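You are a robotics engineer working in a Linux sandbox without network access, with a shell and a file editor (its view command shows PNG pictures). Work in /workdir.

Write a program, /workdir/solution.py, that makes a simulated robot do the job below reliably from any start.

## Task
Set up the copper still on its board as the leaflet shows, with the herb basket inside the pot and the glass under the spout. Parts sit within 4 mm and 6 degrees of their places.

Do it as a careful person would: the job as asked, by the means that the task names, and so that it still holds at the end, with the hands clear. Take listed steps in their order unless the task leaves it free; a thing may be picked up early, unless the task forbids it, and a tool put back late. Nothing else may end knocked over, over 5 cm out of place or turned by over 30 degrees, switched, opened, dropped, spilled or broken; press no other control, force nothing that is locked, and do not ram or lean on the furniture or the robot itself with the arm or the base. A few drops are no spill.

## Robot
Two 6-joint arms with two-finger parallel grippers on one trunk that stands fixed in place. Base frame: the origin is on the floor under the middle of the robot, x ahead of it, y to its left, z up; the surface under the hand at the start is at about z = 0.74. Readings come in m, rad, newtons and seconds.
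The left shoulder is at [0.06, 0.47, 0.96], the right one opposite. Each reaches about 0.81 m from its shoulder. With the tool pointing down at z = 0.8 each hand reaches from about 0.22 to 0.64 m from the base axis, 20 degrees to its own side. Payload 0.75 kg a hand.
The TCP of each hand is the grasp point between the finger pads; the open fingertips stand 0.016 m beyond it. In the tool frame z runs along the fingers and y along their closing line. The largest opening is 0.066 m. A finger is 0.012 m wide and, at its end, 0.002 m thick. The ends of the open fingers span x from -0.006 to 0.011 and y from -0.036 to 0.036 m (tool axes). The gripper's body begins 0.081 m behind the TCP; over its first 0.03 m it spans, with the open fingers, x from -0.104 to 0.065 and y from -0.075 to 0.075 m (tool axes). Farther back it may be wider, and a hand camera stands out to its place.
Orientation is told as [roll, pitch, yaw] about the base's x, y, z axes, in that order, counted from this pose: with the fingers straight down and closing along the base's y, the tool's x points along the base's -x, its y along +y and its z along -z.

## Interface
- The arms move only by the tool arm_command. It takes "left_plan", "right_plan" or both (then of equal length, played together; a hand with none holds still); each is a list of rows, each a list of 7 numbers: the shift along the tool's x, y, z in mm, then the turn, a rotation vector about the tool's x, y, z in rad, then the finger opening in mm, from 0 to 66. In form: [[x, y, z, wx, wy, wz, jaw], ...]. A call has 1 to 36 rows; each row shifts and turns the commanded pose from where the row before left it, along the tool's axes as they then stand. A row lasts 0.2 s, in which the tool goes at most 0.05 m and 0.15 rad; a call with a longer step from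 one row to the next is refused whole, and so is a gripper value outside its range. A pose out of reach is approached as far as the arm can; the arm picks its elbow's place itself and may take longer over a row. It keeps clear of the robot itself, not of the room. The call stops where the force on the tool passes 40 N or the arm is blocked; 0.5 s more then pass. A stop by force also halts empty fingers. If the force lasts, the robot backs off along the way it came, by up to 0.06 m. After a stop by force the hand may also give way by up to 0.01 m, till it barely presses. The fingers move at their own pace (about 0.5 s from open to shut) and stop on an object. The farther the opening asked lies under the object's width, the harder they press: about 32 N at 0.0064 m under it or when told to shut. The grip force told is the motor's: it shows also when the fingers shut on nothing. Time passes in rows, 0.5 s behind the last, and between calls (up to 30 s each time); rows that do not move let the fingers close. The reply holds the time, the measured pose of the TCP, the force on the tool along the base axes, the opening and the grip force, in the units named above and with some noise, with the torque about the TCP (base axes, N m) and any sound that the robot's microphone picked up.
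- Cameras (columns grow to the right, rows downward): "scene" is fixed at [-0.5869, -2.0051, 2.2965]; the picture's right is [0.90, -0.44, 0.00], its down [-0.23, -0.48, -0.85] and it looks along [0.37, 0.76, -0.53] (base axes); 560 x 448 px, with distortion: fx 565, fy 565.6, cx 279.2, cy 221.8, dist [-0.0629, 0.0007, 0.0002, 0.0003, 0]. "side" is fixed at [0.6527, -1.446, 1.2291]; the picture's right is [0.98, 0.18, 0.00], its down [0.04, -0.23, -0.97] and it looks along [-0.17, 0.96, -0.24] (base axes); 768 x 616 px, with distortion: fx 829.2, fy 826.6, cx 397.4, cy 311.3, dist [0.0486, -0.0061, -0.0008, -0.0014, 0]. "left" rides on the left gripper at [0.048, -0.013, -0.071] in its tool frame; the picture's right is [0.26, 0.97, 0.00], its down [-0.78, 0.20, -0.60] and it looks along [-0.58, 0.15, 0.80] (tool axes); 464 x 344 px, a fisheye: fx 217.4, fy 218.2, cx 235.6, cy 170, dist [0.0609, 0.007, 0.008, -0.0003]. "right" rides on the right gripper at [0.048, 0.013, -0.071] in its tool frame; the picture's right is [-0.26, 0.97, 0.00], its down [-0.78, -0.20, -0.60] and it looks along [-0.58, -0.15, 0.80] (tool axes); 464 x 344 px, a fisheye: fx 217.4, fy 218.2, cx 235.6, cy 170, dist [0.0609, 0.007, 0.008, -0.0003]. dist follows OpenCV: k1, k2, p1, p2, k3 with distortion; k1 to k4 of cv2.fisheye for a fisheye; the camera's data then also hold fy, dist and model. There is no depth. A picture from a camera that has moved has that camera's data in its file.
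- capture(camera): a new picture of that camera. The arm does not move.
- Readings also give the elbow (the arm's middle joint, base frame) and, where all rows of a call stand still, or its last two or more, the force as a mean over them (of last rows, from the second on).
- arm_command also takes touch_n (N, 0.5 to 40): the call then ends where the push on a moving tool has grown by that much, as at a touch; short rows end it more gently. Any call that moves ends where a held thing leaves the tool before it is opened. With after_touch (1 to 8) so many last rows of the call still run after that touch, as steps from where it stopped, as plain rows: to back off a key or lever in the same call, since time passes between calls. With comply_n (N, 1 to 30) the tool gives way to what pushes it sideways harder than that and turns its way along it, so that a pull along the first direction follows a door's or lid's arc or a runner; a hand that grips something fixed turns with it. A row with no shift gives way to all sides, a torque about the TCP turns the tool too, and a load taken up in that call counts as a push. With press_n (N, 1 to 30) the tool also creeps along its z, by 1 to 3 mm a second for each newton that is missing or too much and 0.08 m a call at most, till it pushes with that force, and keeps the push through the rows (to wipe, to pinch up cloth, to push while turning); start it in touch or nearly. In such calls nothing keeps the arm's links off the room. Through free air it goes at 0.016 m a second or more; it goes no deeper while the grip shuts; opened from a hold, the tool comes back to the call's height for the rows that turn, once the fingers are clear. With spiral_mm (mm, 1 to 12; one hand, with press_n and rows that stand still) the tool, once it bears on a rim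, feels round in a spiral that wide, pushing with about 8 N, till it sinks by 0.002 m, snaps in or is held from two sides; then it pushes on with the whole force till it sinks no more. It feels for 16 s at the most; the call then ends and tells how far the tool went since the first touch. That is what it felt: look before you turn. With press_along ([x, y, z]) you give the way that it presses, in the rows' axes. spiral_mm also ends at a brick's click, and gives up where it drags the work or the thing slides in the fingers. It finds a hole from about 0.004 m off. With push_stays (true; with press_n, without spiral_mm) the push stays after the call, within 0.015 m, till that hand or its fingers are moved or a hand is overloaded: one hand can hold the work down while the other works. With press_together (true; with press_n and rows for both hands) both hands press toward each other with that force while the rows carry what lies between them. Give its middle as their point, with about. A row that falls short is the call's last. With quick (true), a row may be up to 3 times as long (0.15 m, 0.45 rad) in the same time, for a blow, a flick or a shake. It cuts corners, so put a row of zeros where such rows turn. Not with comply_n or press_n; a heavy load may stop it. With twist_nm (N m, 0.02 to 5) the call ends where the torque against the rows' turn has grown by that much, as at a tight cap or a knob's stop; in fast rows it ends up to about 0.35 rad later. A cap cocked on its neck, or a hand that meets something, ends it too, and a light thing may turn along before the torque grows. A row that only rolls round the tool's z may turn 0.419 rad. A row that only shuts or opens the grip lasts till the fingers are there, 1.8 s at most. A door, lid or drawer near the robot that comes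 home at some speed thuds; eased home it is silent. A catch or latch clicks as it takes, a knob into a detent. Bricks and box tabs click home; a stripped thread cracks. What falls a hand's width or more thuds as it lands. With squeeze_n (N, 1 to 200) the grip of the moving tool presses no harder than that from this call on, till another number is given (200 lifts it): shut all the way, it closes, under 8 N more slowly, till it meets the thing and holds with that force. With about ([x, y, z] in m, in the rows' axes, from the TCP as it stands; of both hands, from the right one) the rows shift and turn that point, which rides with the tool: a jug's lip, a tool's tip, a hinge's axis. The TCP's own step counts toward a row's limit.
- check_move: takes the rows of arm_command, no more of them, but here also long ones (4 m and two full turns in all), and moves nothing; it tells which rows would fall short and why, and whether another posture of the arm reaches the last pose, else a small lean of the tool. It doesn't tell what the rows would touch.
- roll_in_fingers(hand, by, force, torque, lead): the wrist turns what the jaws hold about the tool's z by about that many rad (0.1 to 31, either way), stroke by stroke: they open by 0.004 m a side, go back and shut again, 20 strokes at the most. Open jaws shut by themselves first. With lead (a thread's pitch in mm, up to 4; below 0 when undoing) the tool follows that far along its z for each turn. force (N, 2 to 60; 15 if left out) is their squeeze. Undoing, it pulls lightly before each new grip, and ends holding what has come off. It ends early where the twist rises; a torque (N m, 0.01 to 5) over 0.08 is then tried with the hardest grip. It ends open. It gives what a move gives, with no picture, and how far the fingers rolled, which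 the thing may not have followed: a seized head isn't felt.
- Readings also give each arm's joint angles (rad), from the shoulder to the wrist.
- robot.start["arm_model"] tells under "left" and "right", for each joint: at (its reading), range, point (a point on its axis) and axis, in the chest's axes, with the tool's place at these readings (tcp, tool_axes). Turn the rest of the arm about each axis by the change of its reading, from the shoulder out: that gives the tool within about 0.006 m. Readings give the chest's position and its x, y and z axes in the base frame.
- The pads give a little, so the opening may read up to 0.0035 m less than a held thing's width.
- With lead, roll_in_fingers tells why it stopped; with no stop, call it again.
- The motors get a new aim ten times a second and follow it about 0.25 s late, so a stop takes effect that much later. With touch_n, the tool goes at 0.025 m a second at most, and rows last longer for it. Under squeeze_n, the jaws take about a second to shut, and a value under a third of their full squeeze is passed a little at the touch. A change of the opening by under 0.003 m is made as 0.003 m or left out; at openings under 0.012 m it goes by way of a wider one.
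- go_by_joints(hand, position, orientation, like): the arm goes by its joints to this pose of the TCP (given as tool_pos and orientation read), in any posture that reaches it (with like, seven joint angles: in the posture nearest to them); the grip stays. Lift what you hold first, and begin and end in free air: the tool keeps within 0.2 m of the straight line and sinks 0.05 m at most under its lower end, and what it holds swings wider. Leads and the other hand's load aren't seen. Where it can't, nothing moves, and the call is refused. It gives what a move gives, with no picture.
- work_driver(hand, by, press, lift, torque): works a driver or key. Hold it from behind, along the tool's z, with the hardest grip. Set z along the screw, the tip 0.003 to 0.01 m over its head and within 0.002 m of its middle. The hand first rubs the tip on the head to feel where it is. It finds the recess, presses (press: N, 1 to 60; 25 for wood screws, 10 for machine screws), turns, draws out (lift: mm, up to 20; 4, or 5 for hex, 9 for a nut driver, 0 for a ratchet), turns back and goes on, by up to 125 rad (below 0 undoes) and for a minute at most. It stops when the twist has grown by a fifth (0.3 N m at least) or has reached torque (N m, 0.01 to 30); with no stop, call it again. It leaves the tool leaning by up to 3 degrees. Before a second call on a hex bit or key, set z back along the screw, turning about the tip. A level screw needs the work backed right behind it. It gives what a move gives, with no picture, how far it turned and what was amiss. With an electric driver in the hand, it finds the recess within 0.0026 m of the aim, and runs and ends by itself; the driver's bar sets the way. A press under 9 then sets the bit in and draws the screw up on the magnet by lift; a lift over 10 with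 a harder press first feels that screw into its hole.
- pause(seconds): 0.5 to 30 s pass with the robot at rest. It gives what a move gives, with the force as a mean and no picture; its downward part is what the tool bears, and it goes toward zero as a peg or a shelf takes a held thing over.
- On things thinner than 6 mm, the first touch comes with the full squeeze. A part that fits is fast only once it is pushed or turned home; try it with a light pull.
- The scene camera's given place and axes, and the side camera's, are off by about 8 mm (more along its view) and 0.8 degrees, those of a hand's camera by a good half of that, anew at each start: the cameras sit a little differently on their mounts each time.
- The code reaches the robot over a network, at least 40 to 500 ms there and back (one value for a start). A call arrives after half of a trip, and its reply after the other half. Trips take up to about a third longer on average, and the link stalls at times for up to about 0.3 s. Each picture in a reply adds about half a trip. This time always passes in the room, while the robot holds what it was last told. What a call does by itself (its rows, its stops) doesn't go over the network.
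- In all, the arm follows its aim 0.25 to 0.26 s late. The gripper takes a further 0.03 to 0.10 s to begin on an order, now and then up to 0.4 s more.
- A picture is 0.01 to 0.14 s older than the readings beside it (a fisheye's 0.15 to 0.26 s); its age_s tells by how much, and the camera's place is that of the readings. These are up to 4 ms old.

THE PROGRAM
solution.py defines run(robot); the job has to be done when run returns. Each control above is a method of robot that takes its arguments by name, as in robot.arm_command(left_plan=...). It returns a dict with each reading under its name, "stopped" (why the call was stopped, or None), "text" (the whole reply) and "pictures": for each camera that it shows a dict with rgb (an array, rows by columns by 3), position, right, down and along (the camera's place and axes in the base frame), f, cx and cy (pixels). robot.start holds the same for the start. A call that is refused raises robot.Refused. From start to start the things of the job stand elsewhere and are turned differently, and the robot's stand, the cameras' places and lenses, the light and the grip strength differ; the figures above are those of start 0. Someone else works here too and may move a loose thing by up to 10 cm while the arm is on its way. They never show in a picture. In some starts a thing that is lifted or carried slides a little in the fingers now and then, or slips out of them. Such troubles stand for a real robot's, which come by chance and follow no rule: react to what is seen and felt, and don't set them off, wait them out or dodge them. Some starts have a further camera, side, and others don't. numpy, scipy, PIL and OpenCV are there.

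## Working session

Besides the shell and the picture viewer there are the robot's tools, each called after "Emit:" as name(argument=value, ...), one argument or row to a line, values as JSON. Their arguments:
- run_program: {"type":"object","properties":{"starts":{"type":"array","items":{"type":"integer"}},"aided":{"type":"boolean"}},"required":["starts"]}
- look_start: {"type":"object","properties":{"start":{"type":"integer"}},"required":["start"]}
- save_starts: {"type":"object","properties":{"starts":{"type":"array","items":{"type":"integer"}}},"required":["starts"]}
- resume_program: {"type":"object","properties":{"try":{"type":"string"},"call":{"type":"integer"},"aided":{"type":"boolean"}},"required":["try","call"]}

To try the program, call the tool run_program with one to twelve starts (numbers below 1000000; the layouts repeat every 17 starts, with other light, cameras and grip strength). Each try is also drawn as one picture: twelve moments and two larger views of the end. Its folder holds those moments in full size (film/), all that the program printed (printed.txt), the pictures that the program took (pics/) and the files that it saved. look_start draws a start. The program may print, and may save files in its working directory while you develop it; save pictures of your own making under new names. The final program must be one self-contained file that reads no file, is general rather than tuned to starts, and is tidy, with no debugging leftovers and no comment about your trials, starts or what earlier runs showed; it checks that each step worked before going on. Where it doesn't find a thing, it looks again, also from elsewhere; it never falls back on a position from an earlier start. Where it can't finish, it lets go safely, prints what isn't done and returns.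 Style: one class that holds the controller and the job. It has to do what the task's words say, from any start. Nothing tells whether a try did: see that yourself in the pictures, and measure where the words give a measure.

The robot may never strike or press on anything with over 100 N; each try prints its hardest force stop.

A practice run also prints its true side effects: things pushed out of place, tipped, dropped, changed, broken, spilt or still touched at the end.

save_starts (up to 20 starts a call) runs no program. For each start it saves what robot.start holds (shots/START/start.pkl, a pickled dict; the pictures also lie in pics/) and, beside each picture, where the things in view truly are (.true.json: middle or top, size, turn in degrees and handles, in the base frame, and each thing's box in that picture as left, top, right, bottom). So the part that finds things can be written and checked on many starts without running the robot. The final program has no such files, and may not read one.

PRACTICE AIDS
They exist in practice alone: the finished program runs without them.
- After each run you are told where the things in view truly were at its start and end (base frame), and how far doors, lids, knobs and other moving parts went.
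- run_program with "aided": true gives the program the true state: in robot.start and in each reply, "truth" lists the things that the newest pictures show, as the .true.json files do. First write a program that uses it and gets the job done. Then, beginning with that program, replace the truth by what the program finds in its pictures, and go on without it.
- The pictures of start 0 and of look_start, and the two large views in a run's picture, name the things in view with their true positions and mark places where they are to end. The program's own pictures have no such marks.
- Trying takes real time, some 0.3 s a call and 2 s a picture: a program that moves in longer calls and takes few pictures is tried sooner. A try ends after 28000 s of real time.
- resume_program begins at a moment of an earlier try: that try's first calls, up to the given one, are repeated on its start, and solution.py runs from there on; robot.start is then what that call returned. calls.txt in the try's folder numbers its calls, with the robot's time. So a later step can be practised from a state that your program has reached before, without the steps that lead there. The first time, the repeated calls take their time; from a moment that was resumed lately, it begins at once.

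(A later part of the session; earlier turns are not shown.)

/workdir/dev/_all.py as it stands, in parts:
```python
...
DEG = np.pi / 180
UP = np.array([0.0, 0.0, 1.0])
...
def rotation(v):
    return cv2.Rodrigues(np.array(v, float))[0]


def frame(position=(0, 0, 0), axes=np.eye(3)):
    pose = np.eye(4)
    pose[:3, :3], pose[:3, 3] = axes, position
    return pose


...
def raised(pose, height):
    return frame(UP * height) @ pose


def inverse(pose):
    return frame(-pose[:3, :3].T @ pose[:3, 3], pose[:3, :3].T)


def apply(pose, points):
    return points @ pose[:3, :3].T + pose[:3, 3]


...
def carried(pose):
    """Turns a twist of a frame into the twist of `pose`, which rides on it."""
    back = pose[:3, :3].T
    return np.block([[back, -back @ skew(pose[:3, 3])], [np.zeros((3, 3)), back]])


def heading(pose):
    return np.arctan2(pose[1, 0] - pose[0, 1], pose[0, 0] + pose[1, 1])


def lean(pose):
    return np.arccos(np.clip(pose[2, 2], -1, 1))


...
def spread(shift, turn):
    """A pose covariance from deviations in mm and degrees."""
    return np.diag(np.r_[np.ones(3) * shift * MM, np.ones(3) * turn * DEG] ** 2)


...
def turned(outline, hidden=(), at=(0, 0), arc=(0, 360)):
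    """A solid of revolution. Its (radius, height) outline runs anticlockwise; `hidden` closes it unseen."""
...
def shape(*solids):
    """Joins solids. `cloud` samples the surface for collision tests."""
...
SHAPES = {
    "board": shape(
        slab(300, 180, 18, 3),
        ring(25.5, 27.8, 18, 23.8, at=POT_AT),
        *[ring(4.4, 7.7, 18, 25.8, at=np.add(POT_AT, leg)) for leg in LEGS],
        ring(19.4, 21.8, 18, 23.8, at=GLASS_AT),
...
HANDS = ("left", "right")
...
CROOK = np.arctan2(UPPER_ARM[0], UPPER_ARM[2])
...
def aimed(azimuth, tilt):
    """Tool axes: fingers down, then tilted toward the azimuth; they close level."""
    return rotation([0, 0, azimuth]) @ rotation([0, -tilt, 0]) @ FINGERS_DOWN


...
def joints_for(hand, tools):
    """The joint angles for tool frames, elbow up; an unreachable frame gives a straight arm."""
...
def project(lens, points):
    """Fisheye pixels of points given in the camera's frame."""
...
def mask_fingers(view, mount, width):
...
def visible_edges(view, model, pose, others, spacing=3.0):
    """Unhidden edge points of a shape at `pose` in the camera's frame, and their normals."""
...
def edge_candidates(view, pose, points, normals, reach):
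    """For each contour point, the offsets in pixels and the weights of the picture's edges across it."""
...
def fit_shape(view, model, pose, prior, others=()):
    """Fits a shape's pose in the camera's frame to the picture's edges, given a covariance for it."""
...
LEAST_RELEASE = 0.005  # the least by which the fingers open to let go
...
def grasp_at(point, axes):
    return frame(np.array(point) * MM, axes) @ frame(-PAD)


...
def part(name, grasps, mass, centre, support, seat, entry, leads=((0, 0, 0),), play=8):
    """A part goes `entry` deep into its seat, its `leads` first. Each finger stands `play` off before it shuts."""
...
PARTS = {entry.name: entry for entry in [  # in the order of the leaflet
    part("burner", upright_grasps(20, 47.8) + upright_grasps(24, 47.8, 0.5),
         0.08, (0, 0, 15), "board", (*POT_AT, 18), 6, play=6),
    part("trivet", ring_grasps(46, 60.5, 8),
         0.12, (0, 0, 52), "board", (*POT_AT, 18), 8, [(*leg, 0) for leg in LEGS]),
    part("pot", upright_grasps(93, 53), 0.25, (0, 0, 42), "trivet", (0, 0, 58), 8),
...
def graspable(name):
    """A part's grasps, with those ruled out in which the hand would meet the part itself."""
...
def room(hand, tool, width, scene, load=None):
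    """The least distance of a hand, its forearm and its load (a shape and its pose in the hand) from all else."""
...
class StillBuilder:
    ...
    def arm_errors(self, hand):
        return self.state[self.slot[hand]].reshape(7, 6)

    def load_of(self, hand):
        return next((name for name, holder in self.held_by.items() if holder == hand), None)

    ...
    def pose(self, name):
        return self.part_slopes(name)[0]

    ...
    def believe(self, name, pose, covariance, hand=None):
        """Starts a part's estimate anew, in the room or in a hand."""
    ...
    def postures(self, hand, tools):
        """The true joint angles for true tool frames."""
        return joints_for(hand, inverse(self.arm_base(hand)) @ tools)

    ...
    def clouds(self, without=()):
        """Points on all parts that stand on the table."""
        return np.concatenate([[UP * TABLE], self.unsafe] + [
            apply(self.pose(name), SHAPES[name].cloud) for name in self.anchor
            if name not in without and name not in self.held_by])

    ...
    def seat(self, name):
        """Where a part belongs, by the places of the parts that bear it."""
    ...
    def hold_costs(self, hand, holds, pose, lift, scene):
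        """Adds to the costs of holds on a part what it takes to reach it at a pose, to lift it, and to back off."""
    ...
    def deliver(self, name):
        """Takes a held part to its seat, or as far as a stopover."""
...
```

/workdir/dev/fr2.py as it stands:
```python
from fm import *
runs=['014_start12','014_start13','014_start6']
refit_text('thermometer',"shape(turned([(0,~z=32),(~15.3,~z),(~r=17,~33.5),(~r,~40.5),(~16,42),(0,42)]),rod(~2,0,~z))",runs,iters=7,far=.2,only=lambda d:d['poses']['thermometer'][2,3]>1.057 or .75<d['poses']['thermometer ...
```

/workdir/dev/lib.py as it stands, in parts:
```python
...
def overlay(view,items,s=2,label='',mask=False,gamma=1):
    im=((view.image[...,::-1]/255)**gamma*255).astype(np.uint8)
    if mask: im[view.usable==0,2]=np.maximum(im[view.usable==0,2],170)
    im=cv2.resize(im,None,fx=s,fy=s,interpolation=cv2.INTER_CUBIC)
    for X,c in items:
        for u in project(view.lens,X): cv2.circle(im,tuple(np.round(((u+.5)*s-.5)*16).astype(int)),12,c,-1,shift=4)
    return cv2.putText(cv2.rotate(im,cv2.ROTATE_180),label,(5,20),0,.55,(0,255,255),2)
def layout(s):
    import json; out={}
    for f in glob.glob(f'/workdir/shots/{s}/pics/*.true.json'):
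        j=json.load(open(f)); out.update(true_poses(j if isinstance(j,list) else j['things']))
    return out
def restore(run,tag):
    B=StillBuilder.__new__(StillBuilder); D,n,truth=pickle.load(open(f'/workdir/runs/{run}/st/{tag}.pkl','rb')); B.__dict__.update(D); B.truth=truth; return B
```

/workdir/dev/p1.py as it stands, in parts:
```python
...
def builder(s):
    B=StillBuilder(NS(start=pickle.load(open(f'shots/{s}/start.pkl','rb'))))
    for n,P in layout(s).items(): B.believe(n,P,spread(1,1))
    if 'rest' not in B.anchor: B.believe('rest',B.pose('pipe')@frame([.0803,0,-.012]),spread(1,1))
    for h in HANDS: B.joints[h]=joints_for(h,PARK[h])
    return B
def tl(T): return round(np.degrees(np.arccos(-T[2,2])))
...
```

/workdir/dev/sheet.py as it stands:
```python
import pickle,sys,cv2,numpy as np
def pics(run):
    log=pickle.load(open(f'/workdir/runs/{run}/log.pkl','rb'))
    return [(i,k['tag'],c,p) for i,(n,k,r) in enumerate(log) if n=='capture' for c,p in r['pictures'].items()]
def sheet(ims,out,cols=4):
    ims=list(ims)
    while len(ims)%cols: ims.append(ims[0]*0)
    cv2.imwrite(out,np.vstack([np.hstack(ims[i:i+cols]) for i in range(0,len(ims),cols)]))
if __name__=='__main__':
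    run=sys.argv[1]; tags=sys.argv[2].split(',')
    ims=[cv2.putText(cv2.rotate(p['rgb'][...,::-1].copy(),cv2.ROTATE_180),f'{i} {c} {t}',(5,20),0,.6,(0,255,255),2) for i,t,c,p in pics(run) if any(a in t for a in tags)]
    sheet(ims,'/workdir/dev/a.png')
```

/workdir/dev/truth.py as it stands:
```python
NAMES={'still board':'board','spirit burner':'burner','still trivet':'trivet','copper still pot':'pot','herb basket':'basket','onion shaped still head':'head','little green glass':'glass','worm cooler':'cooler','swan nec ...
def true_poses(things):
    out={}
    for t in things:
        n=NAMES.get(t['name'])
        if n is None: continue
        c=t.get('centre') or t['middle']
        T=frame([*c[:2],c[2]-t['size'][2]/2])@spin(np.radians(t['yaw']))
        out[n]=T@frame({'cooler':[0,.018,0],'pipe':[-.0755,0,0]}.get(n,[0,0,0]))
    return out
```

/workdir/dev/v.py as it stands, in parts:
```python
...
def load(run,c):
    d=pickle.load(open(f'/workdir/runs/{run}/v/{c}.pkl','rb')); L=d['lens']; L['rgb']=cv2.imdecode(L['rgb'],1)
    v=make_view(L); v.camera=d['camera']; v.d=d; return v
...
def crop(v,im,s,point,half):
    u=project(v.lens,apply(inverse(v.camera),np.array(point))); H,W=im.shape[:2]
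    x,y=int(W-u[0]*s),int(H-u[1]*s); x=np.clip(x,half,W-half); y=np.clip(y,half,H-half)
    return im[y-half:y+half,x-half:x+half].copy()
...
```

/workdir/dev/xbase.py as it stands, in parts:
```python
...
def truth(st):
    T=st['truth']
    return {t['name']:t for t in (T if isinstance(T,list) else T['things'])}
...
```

```bash
cd /workdir/dev; export OMP_NUM_THREADS=1 OPENBLAS_NUM_THREADS=1; cat v.py; python v.py 015_start3 663:thermometer:30:6 664:thermometer:30:6 666:thermometer:30:6 668:thermometer:30:6 669:thermometer:30:6 669n:thermometer:30:6
```

```text
from lib import *
# python v.py RUN call[:crop] ...   overlays of the filter's poses
def load(run,c):
    d=pickle.load(open(f'/workdir/runs/{run}/v/{c}.pkl','rb')); L=d['lens']; L['rgb']=cv2.imdecode(L['rgb'],1)
    v=make_view(L); v.camera=d['camera']; v.d=d; return v
def draw(v,s=2,names=None,dots=True,label=''):
    d=v.d; back=inverse(v.camera); items=[]
    if dots:
      for n,P in d['poses'].items():
        if names and n not in names: continue
        others=[(SHAPES[m],back@Q,.0003) for m,Q in d['poses'].items() if m!=n]
        p,_=visible_edges(v,SHAPES[n],back@P,others,4.0)
        items.append((apply(back@P,p),(0,255,0) if n!=d['active'] else (255,0,255)))
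    return overlay(v,items,s,label)
def crop(v,im,s,point,half):
    u=project(v.lens,apply(inverse(v.camera),np.array(point))); H,W=im.shape[:2]
    x,y=int(W-u[0]*s),int(H-u[1]*s); x=np.clip(x,half,W-half); y=np.clip(y,half,H-half)
    return im[y-half:y+half,x-half:x+half].copy()
if __name__=='__main__':
    run=sys.argv[1]; ims=[]
    for a in sys.argv[2:]:
        a=a.split(':'); v=load(run,a[0].rstrip('n')); dots=not a[0].endswith('n')
        if len(a)==1: ims.append(draw(v,1.5,dots=dots,label=a[0]))
        else:
            s=float(a[3]) if len(a)>3 else 3; P=v.d['poses'][a[1]]
            im=crop(v,draw(v,s,dots=dots),s,apply(P,UP*float(a[2])*MM),250); ims.append(cv2.putText(im,a[0],(5,20),0,.55,(0,255,255),2))
    cols=3 if ims[0].shape[1]<600 else 2
    while len(ims)%cols and len(ims)>cols: ims.append(0*ims[0])
    cv2.imwrite('/workdir/dev/a.png',np.concatenate([np.concatenate(ims[i:i+cols],1) for i in range(0,len(ims),cols)]))
```

View /workdir/dev/a.png

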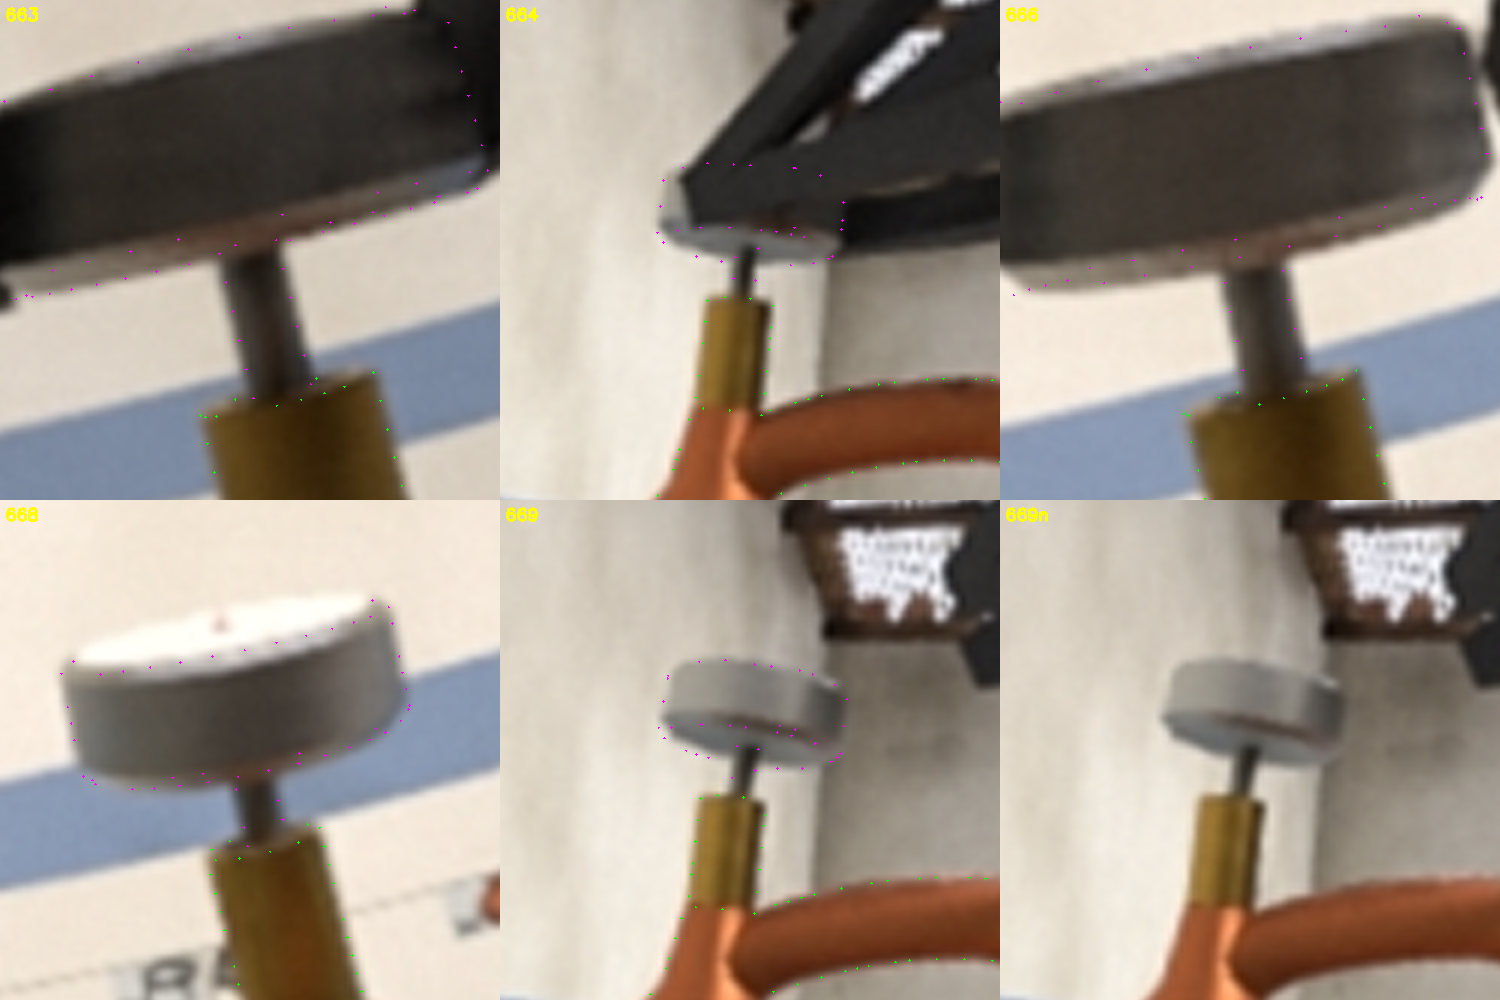

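```bash
cd /workdir/dev; export OMP_NUM_THREADS=1 OPENBLAS_NUM_THREADS=1; cat > t1.py <<'E'
from v import *
# thermometer close-ups with big dots
ims=[]
for run,c,s in [('015_start3',666,3.2),('015_start12',447,3.2),('015_start12',449,5),('015_start5',573,3.2),('015_start5',575,5),('015_start12',450,9)]:
    v=load(run,c); P=v.d['poses']['thermometer']
    im=overlay(v,[],s,gamma=0.6); H,W=im.shape[:2]
    p,_=visible_edges(v,SHAPES['thermometer'],inverse(v.camera)@P,[],6.0)
    for u in project(v.lens,apply(inverse(v.camera)@P,p)): cv2.circle(im,(int(W-(u[0]+.5)*s),int(H-(u[1]+.5)*s)),1,(255,0,255),-1)
    ims.append(crop(v,im,s,apply(P,UP*.03),250))
cv2.imwrite('a.png',np.concatenate([np.concatenate(ims[i:i+3],1) for i in (0,3)]))
E
python t1.py; ls /workdir/dev; grep -h -A12 thermometer /workdir/shots/0/pics/000_scene.true.json | head -40 | tr -d '\n ' | cut -c1-600
```

```text
_all.py
a.png
b.png
ba.pkl
ba.py
ba2.pkl
ba2.py
build.py
c.png
c1.py
cfg.py
coarse.pkl
crop.py
d1.py
d2.py
e1.py
ed.py
f1.py
f2.py
fb.py
fm.py
fr.py
fr2.py
geom.py
h1.py
lg.sh
lib.py
m0.png
m1.png
m2.png
m_basket.png
m_board.png
m_burner.png
m_cooler.png
m_glass.png
m_head.png
m_pipe.png
m_pot.png
m_rest.png
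m_thermometer.png
m_trivet.png
off.py
p1.py
p2.py
p3.py
p4.py
p5.py
par.json
q1.py
r1.py
r2.py
s1.py
s2.py
shapes.py
sheet.py
sum.py
t1.py
t2.py
t3.py
t4.py
t5.py
t6.py
t7.py
t8.py
tail_log.py
tail_palm.py
tail_probe.py
tail_survey.py
tour_005_start12.pkl
tour_005_start3.pkl
truth.py
us_005_start12_left.png
us_005_start12_right.png
us_005_start3_left.png
us_005_start3_right.png
v.py
x1.py
x2.py
x3.py
xbase.py
zo.py
zoom.py
{"time_s":0.0,"things":[{"name":"stillboard","centre":[0.473,-0.024,0.798],"size":[0.3,0.18,0.116],"yaw":-165.0,"tilt":0,"foot_top_z":[0.74,0.856],"box":[258,224,326,266]},{"name":"spiritburner","centre":[0.437,0.195,0.761],"size":[0.048,0.048,0.042],"yaw":-146.0,"tilt":0,"foot_top_z":[0.74,0.782],"box":[261,218,270,229]},{"name":"stilltrivet","centre":[0.335,0.319,0.773],"size":[0.1,0.1,0.066],"yaw":-83.0,"tilt":0,"foot_top_z":[0.74,0.806],"box":[227,203,246,223]},{"name":"copperstillpot","centre":[0.519,0.336,0.792],"size":[0.12,0.12,0.104],"yaw":-175.0,"tilt":0,"foot_top_z":[0.74,0.844]},{"
```

View /workdir/dev/a.png

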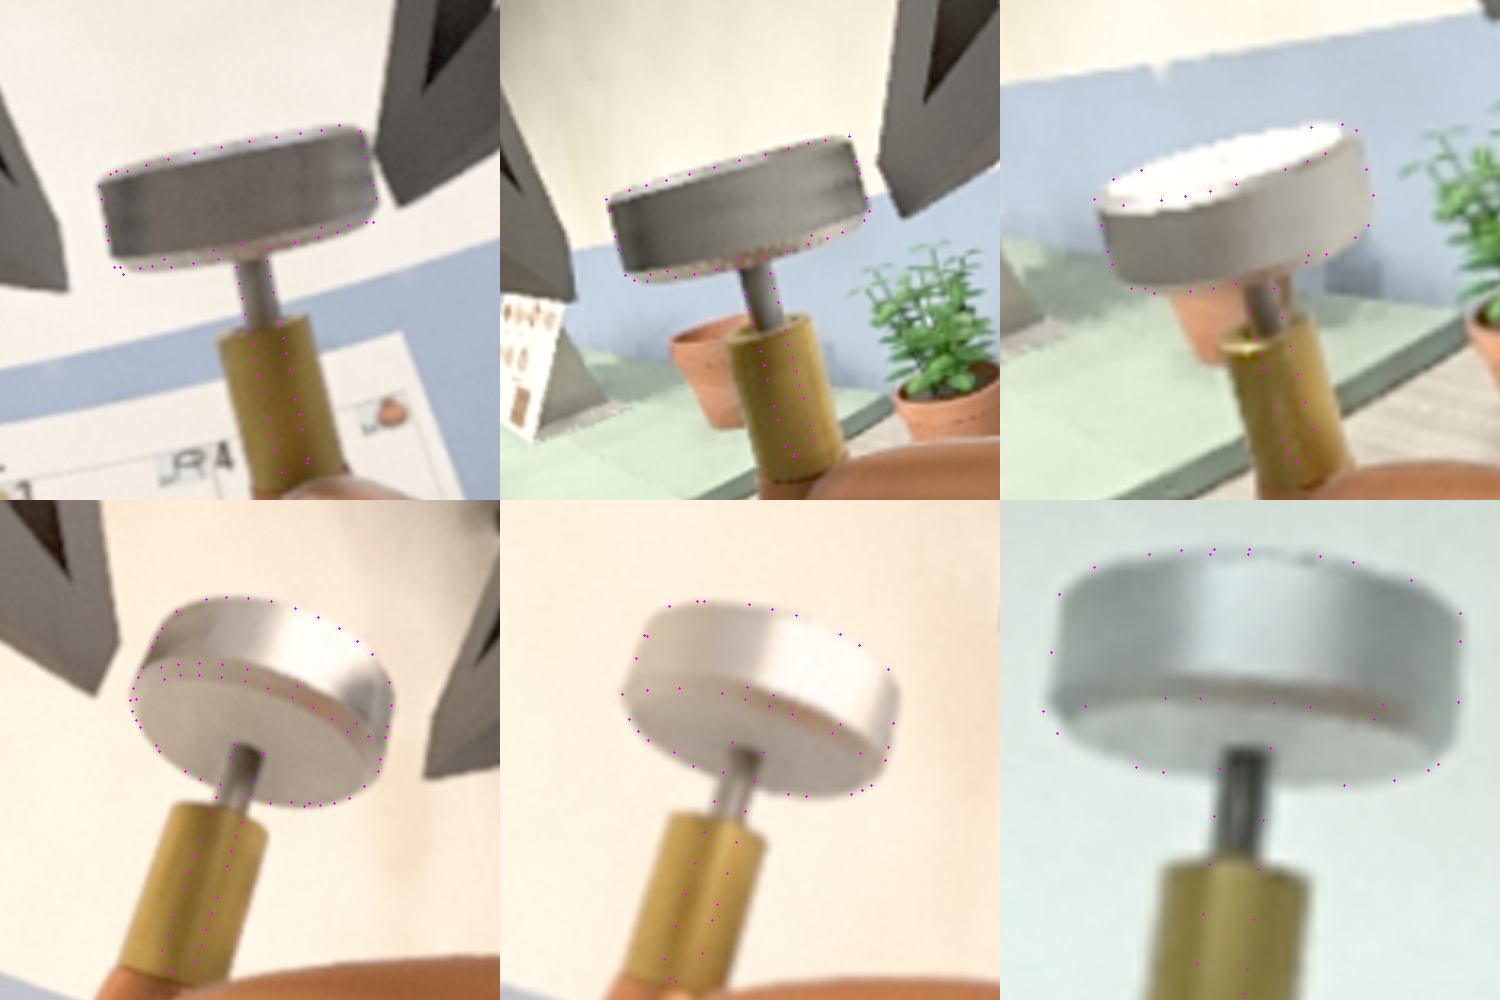

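```bash
cd /workdir/dev; export OMP_NUM_THREADS=1 OPENBLAS_NUM_THREADS=1; cat > t1.py <<'E'
from v import *
import os,re
V=[]
for run in ['015_start3','015_start12','015_start5','014_start13']:
    got=[]
    for l in open(f'/workdir/runs/{run}/log.txt'):
        m=re.match(r'(\d+) t\d+  look . .*ther(\d+)',l)
        if m and int(m[2])>62:
            v=load(run,m[1]); P=v.d['poses']['thermometer']
            if np.linalg.norm((inverse(v.camera)@P)[:3,3])<.16 and v.d['active']=='thermometer':
                mask_fingers(v,v.d['mount'],v.d['width'][v.d['hand']]); v.tag=(run,m[1]); got.append(v)
    V+=got[::max(1,len(got)//12)]
print(len(V))
def model(p):
    r0,z1,R,z2,r3,rs,z0,zt=p
    return shape(turned([(0,z0),(r0,z0),(R,z1),(R,z2),(r3,zt),(0,zt)]),turned([(0,0),(rs,0),(rs,z0),(0,z0)]))
def score(p,show=0):
    M=model(p); tot=0
    for v in V:
        back=inverse(v.camera); d=v.d
        others=[(SHAPES[m],back@Q,.0003) for m,Q in d['poses'].items() if m in('pipe','holder')]
        T=frame(UP*.036); pr=carried(inverse(T))@spread(.7,1.5)@carried(inverse(T)).T
        f=fit_shape(v,M,back@d['poses']['thermometer'],pr,others)
        f=fit_shape(v,M,f.pose,pr,others)
        pts,nn=visible_edges(v,M,f.pose,others,2.0); o,w=edge_candidates(v,f.pose,pts,nn,3)
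        s=np.minimum((w*np.exp(-.5*(o/.45)**2)).sum(1),1).mean(); tot+=s
        if show: print(v.tag,'%.2f'%f.support,'lean %.1f was %.1f'%(np.degrees(lean(v.camera@f.pose)),np.degrees(lean(d['poses']['thermometer']))),'true',d['truth'].get('thermometer',[{}])[0].get('tilt'))
    return tot/len(V)
p=np.array([15.2,31.8,17,41,16,2.2,30,42.]); print(score([16,31,17,41.2,15.8,2,30,42])); best=score(p); print(best)
for step in (.4,.2):
  for rep in range(2):
    for i in (0,1,3,4,5,6):
        for s in (step,-step):
            q=p.copy(); q[i]+=s; x=score(q)
            if x>best: best,p=x,q; break
    print(best,p,flush=True)
score(p,1)
E
timeout 560 python t1.py
```

```text
50
0.5373323773711536
0.6959589221692559
0.7234530200272269 [15.2 32.2 17.  40.6 16.   2.2 29.6 42. ]
0.7234530200272269 [15.2 32.2 17.  40.6 16.   2.2 29.6 42. ]
0.7234530200272269 [15.2 32.2 17.  40.6 16.   2.2 29.6 42. ]
0.7234530200272269 [15.2 32.2 17.  40.6 16.   2.2 29.6 42. ]
('015_start3', '596') 0.80 lean 0.7 was 0.1 true 0
('015_start3', '599') 0.84 lean 0.5 was 0.1 true 0
('015_start3', '621') 0.73 lean 67.5 was 65.5 true 64
('015_start3', '624') 0.73 lean 64.3 was 65.4 true 64
('015_start3', '636') 0.93 lean 2.2 was 1.5 true 2
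('015_start3', '643') 0.93 lean 1.1 was 1.2 true 2
('015_start3', '651') 0.92 lean 0.3 was 0.6 true 2
('015_start3', '657') 0.93 lean 0.5 was 0.7 true 2
('015_start3', '660') 0.96 lean 0.6 was 0.9 true 2
('015_start3', '663') 0.96 lean 1.0 was 0.4 true 3
('015_start3', '666') 0.84 lean 3.0 was 2.7 true 6
('015_start3', '668') 0.87 lean 6.0 was 2.7 true 6
('015_start12', '415') 0.90 lean 0.5 was 0.0 true 0
('015_start12', '417') 0.87 lean 0.2 was 0.0 true 0
('015_start12', '420') 0.88 lean 0.9 was 0.0 true 0
('015_start12', '424') 0.88 lean 2.0 was 1.4 true 1
('015_start12', '427') 0.85 lean 0.5 was 1.1 true 1
('015_start12', '431') 0.90 lean 0.7 was 0.2 true 0
('015_start12', '438') 0.87 lean 0.3 was 0.5 true 0
('015_start12', '441') 0.93 lean 1.1 was 0.2 true 0
('015_start12', '444') 0.92 lean 1.8 was 0.9 true 1
('015_start12', '447') 0.90 lean 0.4 was 0.3 true 0
('015_start12', '449') 0.79 lean 0.2 was 0.7 true 0
('015_start5', '492') 0.70 lean 1.6 was 0.0 true 0
('015_start5', '501') 0.78 lean 0.9 was 0.0 true 0
('015_start5', '512') 0.79 lean 1.3 was 0.6 true 0
('015_start5', '530') 0.90 lean 0.3 was 0.2 true 1
('015_start5', '547') 0.91 lean 0.7 was 0.5 true 2
('015_start5', '559') 0.91 lean 0.9 was 0.8 true 2
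('015_start5', '570') 0.93 lean 1.3 was 1.0 true 1
('015_start5', '581') 0.86 lean 4.3 was 4.8 true 5
('015_start5', '589') 0.92 lean 4.1 was 3.9 true 5
('015_start5', '604') 0.91 lean 0.3 was 0.4 true 1
('015_start5', '621') 0.89 lean 1.1 was 0.9 true 2
('015_start5', '633') 0.94 lean 1.5 was 1.2 true 2
('015_start5', '641') 0.90 lean 0.6 was 1.7 true 0
('014_start13', '412') 0.84 lean 0.3 was 0.1 true 0
('014_start13', '433') 0.84 lean 2.2 was 0.3 true 1
('014_start13', '459') 0.85 lean 2.7 was 1.1 true 1
('014_start13', '488') 0.90 lean 2.5 was 0.4 true 1
('014_start13', '505') 0.86 lean 2.5 was 0.2 true 0
('014_start13', '523') 0.84 lean 2.0 was 0.3 true 0
('014_start13', '543') 0.83 lean 2.5 was 0.2 true 0
('014_start13', '569') 0.83 lean 2.3 was 0.3 true 1
('014_start13', '591') 0.76 lean 2.6 was 0.3 true 0
('014_start13', '610') 0.63 lean 2.6 was 0.5 true 0
('014_start13', '638') 0.72 lean 1.4 was 0.2 true 0
('014_start13', '667') 0.61 lean 1.4 was 0.1 true 2
('014_start13', '736') 0.60 lean 2.6 was 0.1 true 1
('014_start13', '763') 0.61 lean 1.6 was 0.8 true 2
```

```bash
cd /workdir; grep -H 'passed its limit\|blocked' runs/*/log.txt | grep -v 'None' | cut -c1-110 | head -20; cd dev; export OMP_NUM_THREADS=1 OPENBLAS_NUM_THREADS=1; cat > r2.py <<'E'
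from lib import *
run=sys.argv[1]
class Stop(Exception): pass
for tag in sys.argv[2:]:
    B=restore(run,tag); h=list(B.held_by.values())[0]; n=B.load_of(h)
    def send(hand,aims,**o):
        q=np.array([joints_for(hand,a) for a in aims[:11]]); p=np.array([a[:3,3] for a in aims[:11]])
        print(tag); print(np.c_[q,np.r_[np.zeros((1,6)),np.diff(q,axis=0)]*100,np.r_[0,np.linalg.norm(np.diff(p,axis=0),axis=1)]*1e3][::2]); raise Stop
    B.send=send
    try: B.deliver(n)
    except Stop: pass
E
python r2.py 015_start3 c210 c213 c216
```

```text
runs/015_start3/log.txt:211 t421    !! stopped in row 6 (right hand): the force on the tool passed its limit a
runs/015_start3/log.txt:214 t425    !! stopped in row 5 (right hand): the force on the tool passed its limit a
runs/015_start3/log.txt:217 t430    !! stopped in row 9 (right hand): the force on the tool passed its limit a
runs/015_start3/log.txt:220 t435    !! stopped in row 6 (right hand): the force on the tool passed its limit a
c210
[[ 0.66  0.87  1.16  1.69  0.48 -2.05  0.    0.    0.    0.    0.    0.    0.  ]
 [ 0.66  0.82  1.14  1.56  0.48 -1.91  0.02 -2.75 -1.27 -7.55  0.25  8.3  18.59]
 [ 0.66  0.75  1.11  1.38  0.49 -1.71  0.03 -3.58 -1.65 -9.11  0.62 10.43 24.5 ]
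 [ 0.66  0.69  1.08  1.22  0.5  -1.51  0.02 -3.24 -1.49 -7.81  0.63  9.28 22.43]
 [ 0.66  0.64  1.06  1.11  0.51 -1.38  0.01 -1.79 -0.83 -4.29  0.33  5.18 12.5 ]
 [ 0.66  0.63  1.07  1.09  0.51 -1.36  0.19 -0.18  1.45 -0.2   0.08  0.22  6.23]]
c213
[[ 0.67  0.85  1.15  1.46  0.48 -1.78  0.    0.    0.    0.    0.    0.    0.  ]
 [ 0.67  0.75  1.24  1.43  0.48 -1.74  0.04 -5.91  4.93 -1.88  0.06  2.17 19.75]
 [ 0.67  0.61  1.35  1.39  0.48 -1.69  0.05 -6.85  5.73 -2.16  0.08  2.52 22.53]
 [ 0.67  0.51  1.44  1.35  0.48 -1.65  0.03 -4.28  3.59 -1.34  0.06  1.57 13.87]
 [ 0.66  0.49  1.46  1.37  0.48 -1.67 -1.32 -0.18  0.67  2.13  0.31 -2.33  7.41]
 [ 0.61  0.48  1.5   1.44  0.51 -1.77 -3.05 -0.75  2.8   4.13  1.32 -5.83 16.79]]
c216
[[ 0.66  0.86  1.13  1.42  0.49 -1.72  0.    0.    0.    0.    0.    0.    0.  ]
 [ 0.62  0.84  1.12  1.37  0.56 -1.7  -2.46 -1.   -0.83 -3.09  4.6   0.94 12.84]
 [ 0.55  0.81  1.09  1.3   0.69 -1.69 -3.73 -1.51 -1.24 -3.35  7.25  0.34 19.81]
 [ 0.46  0.78  1.07  1.24  0.86 -1.7  -4.32 -1.75 -1.43 -2.58  8.72 -0.51 23.85]
 [ 0.38  0.74  1.04  1.2   1.04 -1.72 -4.34 -1.75 -1.42 -1.7   8.92 -0.95 25.1 ]
 [ 0.3   0.71  1.01  1.18  1.21 -1.74 -3.9  -1.57 -1.26 -0.97  8.05 -0.99 23.6 ]]
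```

```bash
cd /workdir/dev; export OMP_NUM_THREADS=1 OPENBLAS_NUM_THREADS=1; cat p1.py | head -30; cat > p5.py <<'E'
from p1 import *
B=builder(7); n='glass'
for m in PARTS:
    if m==n: break
    B.believe(m,B.seat(m),spread(1,1))
sc=B.clouds([n]); S=frame(B.seat(n)[:3,3]); print('seat',S[:3,3],'stand',B.seat('cooler')[:3,3],'pot',B.seat('pot')[:3,3],'glass',B.pose('glass')[:3,3],'cooler',B.pose('cooler')[:3,3])
for h,azs in (('right',range(10,66,5)),('left',range(-70,-10,5))):
  print(h,'     ',' '.join('%13d'%t for t in range(45,91,7)))
  for az in azs:
    row=[]
    for t in range(45,91,7):
        T=S@grasp_at((0,0,50),aimed(az*DEG,t*DEG)); q=joints_for(h,T)
        row.append('%3.0f %3.0f %2.0f'%(q[1]*100,(q[2]-CROOK)*100,q[4]*100)+'%3.0f'%(1e3*min(room(h,x,.047,sc) for x in (T,raised(T,.012)))))
    print('%5d'%az,'|'.join(row))
E
python p5.py
```

```text
from lib import *
def builder(s):
    B=StillBuilder(NS(start=pickle.load(open(f'shots/{s}/start.pkl','rb'))))
    for n,P in layout(s).items(): B.believe(n,P,spread(1,1))
    if 'rest' not in B.anchor: B.believe('rest',B.pose('pipe')@frame([.0803,0,-.012]),spread(1,1))
    for h in HANDS: B.joints[h]=joints_for(h,PARK[h])
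    return B
def tl(T): return round(np.degrees(np.arccos(-T[2,2])))
if __name__=='__main__':
  for s in map(int,sys.argv[1:]):
    B=builder(s); out=[]; t=time.time()
    for n in PARTS:
        try:
            txt=n[:4]
            for leg in range(3):
                h,_,i=B.best_grasp(n); G=PARTS[n].frames[i]; B.joints[h]=joints_for(h,B.pose(n)@G)
                if n in B.held_by: B.joints[OTHER[h]]=joints_for(OTHER[h],PARK[OTHER[h]])
                B.width[h]=PARTS[n].width[i]; B.believe(n,inverse(G),spread(1,1),h); H=B.present_holds(n); w=B.best_way(n,{h:H}); P=B.seat(n) if w.stopover is None else w.stopover
                txt+=f' {h[0]}{tl(B.tool(h))}:{w.cost:.1f}'; B.joints[h]=joints_for(h,P@H[0][w.hold])
                if w.stopover is not None: txt+=' @(%.2f,%.2f,%.2f)'%tuple(P[:3,3])
                if w.stopover is None or P[2,3]<.76: B.believe(n,P,spread(1,1)); B.joints[h]=joints_for(h,PARK[h])
                if w.stopover is None: break
        except Failure as e: txt+=' FAIL'; B.believe(n,B.seat(n),spread(1,1))
        out.append(txt)
    print(s,'%.0fs'%(time.time()-t),' | '.join(out),flush=True)Traceback (most recent call last):
  File "/workdir/dev/p5.py", line 2, in <module>
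    B=builder(7); n='glass'
  File "/workdir/dev/p1.py", line 3, in builder
    B=StillBuilder(NS(start=pickle.load(open(f'shots/{s}/start.pkl','rb'))))
                                        ~~~~^^^^^^^^^^^^^^^^^^^^^^^^^^^^^
FileNotFoundError: [Errno 2] No such file or directory: 'shots/7/start.pkl'
```

```bash
cd /workdir; export OMP_NUM_THREADS=1 OPENBLAS_NUM_THREADS=1; python dev/p5.py; ls runs/015_start7/st | tail -30 | tr '\n' ' '; cat > dev/p6.py <<'E'
from lib import *
B=restore(sys.argv[1],sys.argv[2])
for h in HANDS: print(h,'base mm/deg',B.arm_errors(h)[0]*[1e3,1e3,1e3,57,57,57],'zero deg',B.arm_errors(h)[1]*57)
print(B.seat('glass')[:3,3],B.pose('board')[:3,3],B.truth['board'][1][:3,3])
E
python dev/p6.py 015_start7 glass
```

```text
seat [0.63 0.02 0.76] stand [0.63 0.09 0.84] pot [0.47 0.09 0.82] glass [ 0.51 -0.27  0.74] cooler [ 0.33 -0.3   0.74]
right                  45            52            59            66            73            80            87
   10 138   0 97 -3|141   0 87 -5|144   0 79 -8|136  25 68 -8|135  34 67 -9|139  35 71 -9|146  29 76 -9
   15 138   0 92 -0|141   0 81 -5|130  29 62 -8|126  44 55 -9|127  50 56 -9|131  52 63 -9|137  48 71 -9
   20 138   0 87 -0|133  16 68 -4|123  43 49 -5|121  55 43 -8|122  61 47 -7|126  62 56 -7|132  59 67 -8
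   25 138   0 83  2|125  31 56  0|119  52 38 -2|118  63 32 -3|119  68 39 -3|123  70 51 -3|129  67 63 -4
   30 138   0 81  4|122  39 48  0|116  57 28 -2|115  68 22 -2|117  73 32 -2|121  75 46  0|126  72 60 -4
   35 138   0 79 -2|120  43 43 -4|115  60 20 -8|114  70 12 -8|115  76 27 -8|119  77 43 -8|125  75 59 -6
   40 138   0 78 -5|119  44 41 -8|114  61 16 -9|113  71  6 -9|115  77 25 -9|119  78 42 -9|124  76 58 -9
   45 138   0 79 -1|120  43 42 -7|115  61 19 -9|114  71 11 -9|115  76 27 -9|119  78 43 -9|125  75 59 -9
   50 138   0 80  3|121  39 47 -3|116  58 27 -9|115  68 21 -9|117  74 31 -9|120  75 46 -9|126  73 60 -9
   55 138   0 83  5|125  32 55  1|118  53 36 -7|117  63 31 -9|119  69 38 -9|122  70 50 -9|128  68 63 -9
   60 138   0 87 -1|132  19 66 -1|122  44 47 -4|121  56 42 -9|122  62 46 -9|126  63 55 -9|132  60 66 -9
   65 138   0 91 -4|141   0 80-11|129  31 60-13|126  46 53-15|127  52 55-17|130  53 62-17|137  50 71-15
left                  45            52            59            66            73            80            87
  -70 138   0 99 -8|126  29 79 -8|121  47 69-10|121  56 67-13|123  60 70-13|127  60 77-13|133  57 85-13
  -65 132  11 88 -8|119  44 66 -8|115  59 57-10|115  67 56-13|118  71 61-13|122  72 70-13|128  69 80-13
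  -60 122  31 75 -8|114  54 55 -8|111  67 46-10|111  75 46-13|114  80 53-13|118  80 64-13|124  78 76-13
  -55 118  41 66 -8|111  61 45 -8|108  74 35 -9|109  82 37-12|111  86 46-12|115  87 59-13|121  84 73-13
  -50 115  47 59-14|108  66 37-12|106  78 25 -9|107  86 28-13|109  90 41-13|113  91 56-13|119  89 70-13
  -45 113  50 54-25|107  69 31-26|105  81 15-22|105  89 20-18|108  93 37-23|112  94 53-23|117  92 69-22
  -40 112  52 52-37|106  70 27-40|104  82  6-37|105  90 16-27|107  94 35-29|111  95 52-28|117  93 68-29
  -35 112  51 53-48|106  70 28-51|104  82  8-51|105  90 17-42|107  94 35-27|111  95 52-25|117  93 68-29
  -30 113  49 55-50|107  68 32-51|105  80 18-52|106  88 22-51|108  92 38-33|112  93 54-21|118  91 69-28
  -25 115  45 61-51|109  65 39-51|107  77 28-51|107  85 30-51|109  89 42-38|114  90 57-18|119  88 71-26
  -20 119  38 68-52|112  59 48-51|109  72 38-51|109  80 39-51|112  84 48-39|116  85 61-18|122  83 74-27
  -15 124  27 78-51|115  52 58-51|112  65 49-52|112  73 49-51|115  77 56-35|119  78 66-20|125  76 77-28
c172.pkl c191.pkl c222.pkl c241.pkl c266.pkl c270.pkl c272.pkl c274.pkl c276.pkl c278.pkl c280.pkl c282.pkl c284.pkl c286.pkl c288.pkl c290.pkl c292.pkl c294.pkl c296.pkl c298.pkl c46.pkl c57.pkl c79.pkl c91.pkl drives.pkl end.pkl glass.pkl head.pkl pot.pkl trivet.pkl left base mm/deg [ 2.38  0.11  1.28  0.04 -0.27 -0.01] zero deg [ 0.1   0.74 -0.76  0.44 -0.6   1.15]
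right base mm/deg [-1.02  0.09  0.12 -0.2   0.09  0.04] zero deg [ 0.4   0.05 -0.03 -1.99 -1.31 -1.  ]
[0.64 0.02 0.76] [0.56 0.07 0.74] [0.55 0.07 0.74]
```

```bash
cd /workdir; export OMP_NUM_THREADS=1 OPENBLAS_NUM_THREADS=1; cat > dev/p6.py <<'E'
from p1 import *
for s in range(17):
    L=layout(s); b=L['board']
    print(s,'board %.2f %.2f %4.0f'%(*b[:2,3],np.degrees(heading(b))),'|',' '.join('%s %.2f,%.2f'%(n[:2],*L[n][:2,3]) for n in PARTS if n in L))
E
python dev/p6.py; time python dev/p1.py $(seq 0 16) | sed 's/burn//; s/triv//' | cut -c1-220
```

```text
0 board 0.47 -0.02 -165 | bu 0.44,0.20 tr 0.34,0.32 po 0.52,0.34 ba 0.75,0.36 he 0.66,0.18 gl 0.35,-0.21 co 0.44,-0.41 pi 0.54,-0.26 th 0.64,-0.30
1 board 0.46 -0.06   29 | bu 0.34,0.15 tr 0.35,0.27 po 0.50,0.23 ba 0.56,0.42 he 0.67,0.26 gl 0.36,-0.32 co 0.40,-0.43 pi 0.58,-0.27 th 0.50,-0.43
2 board 0.59 0.08  -94 | bu 0.30,0.01 tr 0.40,0.44 po 0.38,0.20 ba 0.56,0.35 he 0.57,0.55 gl 0.54,-0.40 co 0.38,-0.25 pi 0.57,-0.14 th 0.41,-0.12
3 board 0.49 -0.18  177 | bu 0.45,0.34 tr 0.46,0.21 po 0.56,0.02 ba 0.30,0.22 he 0.42,0.04 gl 0.29,0.03 co 0.35,-0.48 pi 0.54,-0.33 th 0.47,-0.45
4 board 0.51 -0.01  164 | bu 0.58,0.18 tr 0.54,0.52 po 0.42,0.26 ba 0.69,0.38 he 0.58,0.29 gl 0.29,-0.11 co 0.48,-0.34 pi 0.62,-0.21 th 0.50,-0.25
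5 board 0.55 0.04  176 | bu 0.33,0.14 tr 0.31,0.38 po 0.55,0.29 ba 0.70,0.27 he 0.65,0.51 gl 0.35,-0.11 co 0.40,-0.38 pi 0.56,-0.23 th 0.48,-0.32
6 board 0.49 -0.12  -86 | bu 0.56,0.36 tr 0.35,0.28 po 0.53,0.15 ba 0.31,0.07 he 0.70,0.22 gl 0.41,0.10 co 0.46,-0.52 pi 0.62,-0.35 th 0.39,-0.35
7 board 0.55 0.07    2 | bu 0.44,0.24 tr 0.32,0.14 po 0.59,0.27 ba 0.47,0.35 he 0.73,0.41 gl 0.51,-0.27 co 0.33,-0.30 pi 0.61,-0.10 th 0.51,-0.39
8 board 0.44 -0.01  177 | bu 0.39,0.26 tr 0.32,0.36 po 0.58,0.31 ba 0.64,0.20 he 0.61,0.49 gl 0.32,-0.15 co 0.45,-0.38 pi 0.57,-0.16 th 0.39,-0.22
9 board 0.56 -0.05 -113 | bu 0.37,-0.06 tr 0.32,0.36 po 0.34,0.21 ba 0.46,0.39 he 0.58,0.33 gl 0.36,-0.34 co 0.46,-0.47 pi 0.59,-0.29 th 0.32,-0.13
10 board 0.45 -0.01   85 | bu 0.29,0.16 tr 0.34,0.32 po 0.52,0.32 ba 0.42,0.47 he 0.66,0.13 gl 0.30,-0.06 co 0.35,-0.38 pi 0.57,-0.28 th 0.63,-0.02
11 board 0.43 -0.08    2 | bu 0.36,0.08 tr 0.33,0.24 po 0.52,0.11 ba 0.38,0.41 he 0.61,0.32 gl 0.66,-0.28 co 0.44,-0.46 pi 0.58,-0.28 th 0.65,-0.18
12 board 0.47 -0.06  -90 | bu 0.37,0.27 tr 0.61,0.34 po 0.49,0.18 ba 0.45,0.34 he 0.65,0.13 gl 0.33,-0.06 co 0.31,-0.34 pi 0.57,-0.34 th 0.61,-0.12
13 board 0.44 -0.03  -89 | bu 0.31,0.22 tr 0.36,0.35 po 0.51,0.26 ba 0.64,0.10 he 0.52,0.41 gl 0.30,-0.08 co 0.47,-0.48 pi 0.66,-0.16 th 0.36,-0.22
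14 board 0.46 -0.13  -93 | bu 0.38,0.08 tr 0.38,0.24 po 0.57,0.15 ba 0.56,0.33 he 0.76,0.22 gl 0.64,-0.11 co 0.53,-0.44 pi 0.63,-0.33 th 0.70,-0.44
15 board 0.44 -0.04  -92 | bu 0.30,0.04 tr 0.34,0.31 po 0.50,0.23 ba 0.50,0.42 he 0.63,-0.03 gl 0.29,-0.24 co 0.36,-0.43 pi 0.67,-0.19 th 0.62,-0.11
16 board 0.48 -0.04  -92 | bu 0.62,0.11 tr 0.41,0.40 po 0.48,0.20 ba 0.32,0.09 he 0.59,0.35 gl 0.36,-0.32 co 0.41,-0.43 pi 0.61,-0.30 th 0.29,-0.27
0 17s  l45:1.6 |  l45:0.4 | pot l60:0.2 | bask l68:0.3 | head l68:0.1 | glas r8:1.1 | cool r15:0.1 | pipe r45:0.1 | ther r60:0.2
1 15s  l30:0.6 |  l30:0.0 | pot l38:0.0 | bask l38:0.1 | head l45:0.0 | glas r38:0.7 | cool r53:0.2 | pipe r38:0.0 | ther r30:0.1
2 42s  l30:0.7 |  l30:0.0 | pot l38:0.0 | bask l38:0.1 | head l45:0.0 | glas r45:0.3 | cool r75:0.2 | pipe r90:2.1 | ther l60:0.1
3 50s  l15:3.2 @(0.34,-0.02,0.74) r15:0.5 |  l0:3.2 @(0.38,0.16,0.74) r45:0.2 | pot r68:0.1 | bask r68:0.2 | head r30:0.0 | glas r15:0.1 | cool r0:0.0 | pipe r23:0.1 | ther r52:0.1
4 44s  l60:2.8 |  l45:1.8 | pot l82:0.4 | bask l75:0.5 | head l83:0.3 | glas l38:0.1 | cool r30:0.0 | pipe r23:3.2 @(0.40,-0.07,0.96) l90:0.2 | ther r60:0.2
5 49s  l60:2.2 |  l45:1.3 | pot l75:0.4 | bask l68:0.6 | head l82:0.2 | glas l38:0.1 | cool r45:0.1 | pipe r15:3.1 @(0.40,-0.07,0.88) l83:0.2 | ther r7:2.6 @(0.33,-0.11,1.01) l90:0.3
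6 15s  l60:1.0 |  l38:0.2 | pot l45:0.1 | bask r38:0.0 | head l52:0.1 | glas r38:0.1 | cool r15:0.0 | pipe r38:0.0 | ther r52:0.1
7 22s  l15:0.4 |  l8:0.0 | pot l23:0.0 | bask l22:0.0 | head l45:0.0 | glas r68:7.5 | cool r0:2.3 @(0.32,-0.08,0.74) l60:0.1 | pipe r82:0.6 | ther r68:0.4
8 26s  l53:1.0 |  l38:0.2 | pot l45:0.1 | bask l53:0.2 | head l52:0.1 | glas r15:2.1 | cool r15:0.0 | pipe r75:0.9 | ther r52:0.1
9 15s  l60:1.6 |  l45:0.7 | pot l68:0.2 | bask l68:0.3 | head l75:0.2 | glas r15:0.1 | cool r30:0.0 | pipe r90:0.1 | ther l68:0.7
10 16s  l38:1.0 |  l38:0.1 | pot l45:0.0 | bask l45:0.1 | head l60:0.1 | glas l15:2.4 | cool r38:0.5 | pipe r52:1.0 | ther r68:0.2
11 14s  l23:0.5 |  l15:0.1 | pot l30:0.0 | bask l38:0.1 | head l38:0.0 | glas r15:0.1 | cool r38:0.0 | pipe r30:0.0 | ther r37:0.1
12 18s  l30:0.7 |  l23:0.1 | pot l38:0.0 | bask l38:0.0 | head l45:0.0 | glas r15:0.0 | cool r15:0.0 | pipe r68:0.1 | ther r60:0.2
13 17s  l15:0.5 |  l7:0.0 | pot l23:0.0 | bask l52:0.2 | head l30:0.0 | glas r8:0.1 | cool r15:0.0 | pipe r45:0.0 | ther r60:0.2
14 11s  r30:0.6 |  l37:0.1 | pot l45:0.1 | bask l45:0.2 | head l82:0.1 | glas r45:0.1 | cool r0:0.0 | pipe r30:0.0 | ther r45:0.1
15 14s  l23:0.5 |  l15:0.0 | pot l23:0.0 | bask l38:0.0 | head r60:0.1 | glas r15:0.1 | cool r15:0.1 | pipe r45:0.0 | ther r60:0.1
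16 17s  l30:0.7 |  l23:0.0 | pot l30:0.0 | bask l38:0.0 | head l45:0.0 | glas r15:0.1 | cool r23:0.0 | pipe r75:0.1 | ther r60:0.2
real	6m43.976s
user	6m40.693s
sys	0m0.125s
```

```bash
cd /workdir; export OMP_NUM_THREADS=1 OPENBLAS_NUM_THREADS=1; cat > dev/p6.py <<'E'
from p1 import *
B=restore('015_start7','glass'); n='glass'; part=graspable(n); sc=B.clouds([n]); S=B.seat(n); B.shunned={h:[] for h in HANDS}
for ang in (0,8,12):
  for d in ([0] if ang==0 else range(0,360,45)):
    way=np.array([np.cos(d*DEG),np.sin(d*DEG),0]); L=frame(way*.018,rotation(np.cross(UP,way)*ang*DEG))@frame(-way*.018)
    out=[]
    for h in HANDS:
        c=B.hold_costs(h,(part.frames,part.width+LEAST_RELEASE,part.cost),S@L,.024,sc); i=c.argmin(); T=S@L@part.frames[i]
        out.append('%s %.1f n%d tilt %d az %d room %.1f q %s'%(h[0],c[i],np.isfinite(c).sum(),tl(T),np.degrees(np.arctan2(T[1,2],T[0,2])),1e3*room(h,T,.047,sc),B.postures(h,T)[[1,2,4]]) if np.isfinite(c[i]) else '-')
    print(ang,d,*out,flush=True)
E
time python dev/p6.py
```

```text
0 0 - -
8 0 - -
8 45 - -
8 90 - -
8 135 - r 9.4 n1 tilt 54 az 33 room 2.0 q [1.19 0.63 0.39]
8 180 - r 7.3 n1 tilt 52 az 31 room 2.0 q [1.19 0.63 0.45]
8 225 - r 4.1 n6 tilt 75 az 28 room 2.0 q [1.15 0.97 0.38]
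8 270 - r 5.3 n1 tilt 78 az 26 room 2.0 q [1.19 0.93 0.45]
8 315 - -
12 0 - -
12 45 - -
12 90 - -
12 135 - r 9.6 n1 tilt 54 az 34 room 2.0 q [1.19 0.65 0.38]
12 180 - r 5.3 n6 tilt 63 az 31 room 2.0 q [1.11 0.89 0.19]
12 225 - r 3.8 n6 tilt 79 az 29 room 2.0 q [1.16 1.01 0.47]
12 270 - r 4.4 n4 tilt 72 az 24 room 2.0 q [1.16 0.92 0.36]
12 315 - -
real	0m4.687s
user	0m4.361s
sys	0m0.242s
```

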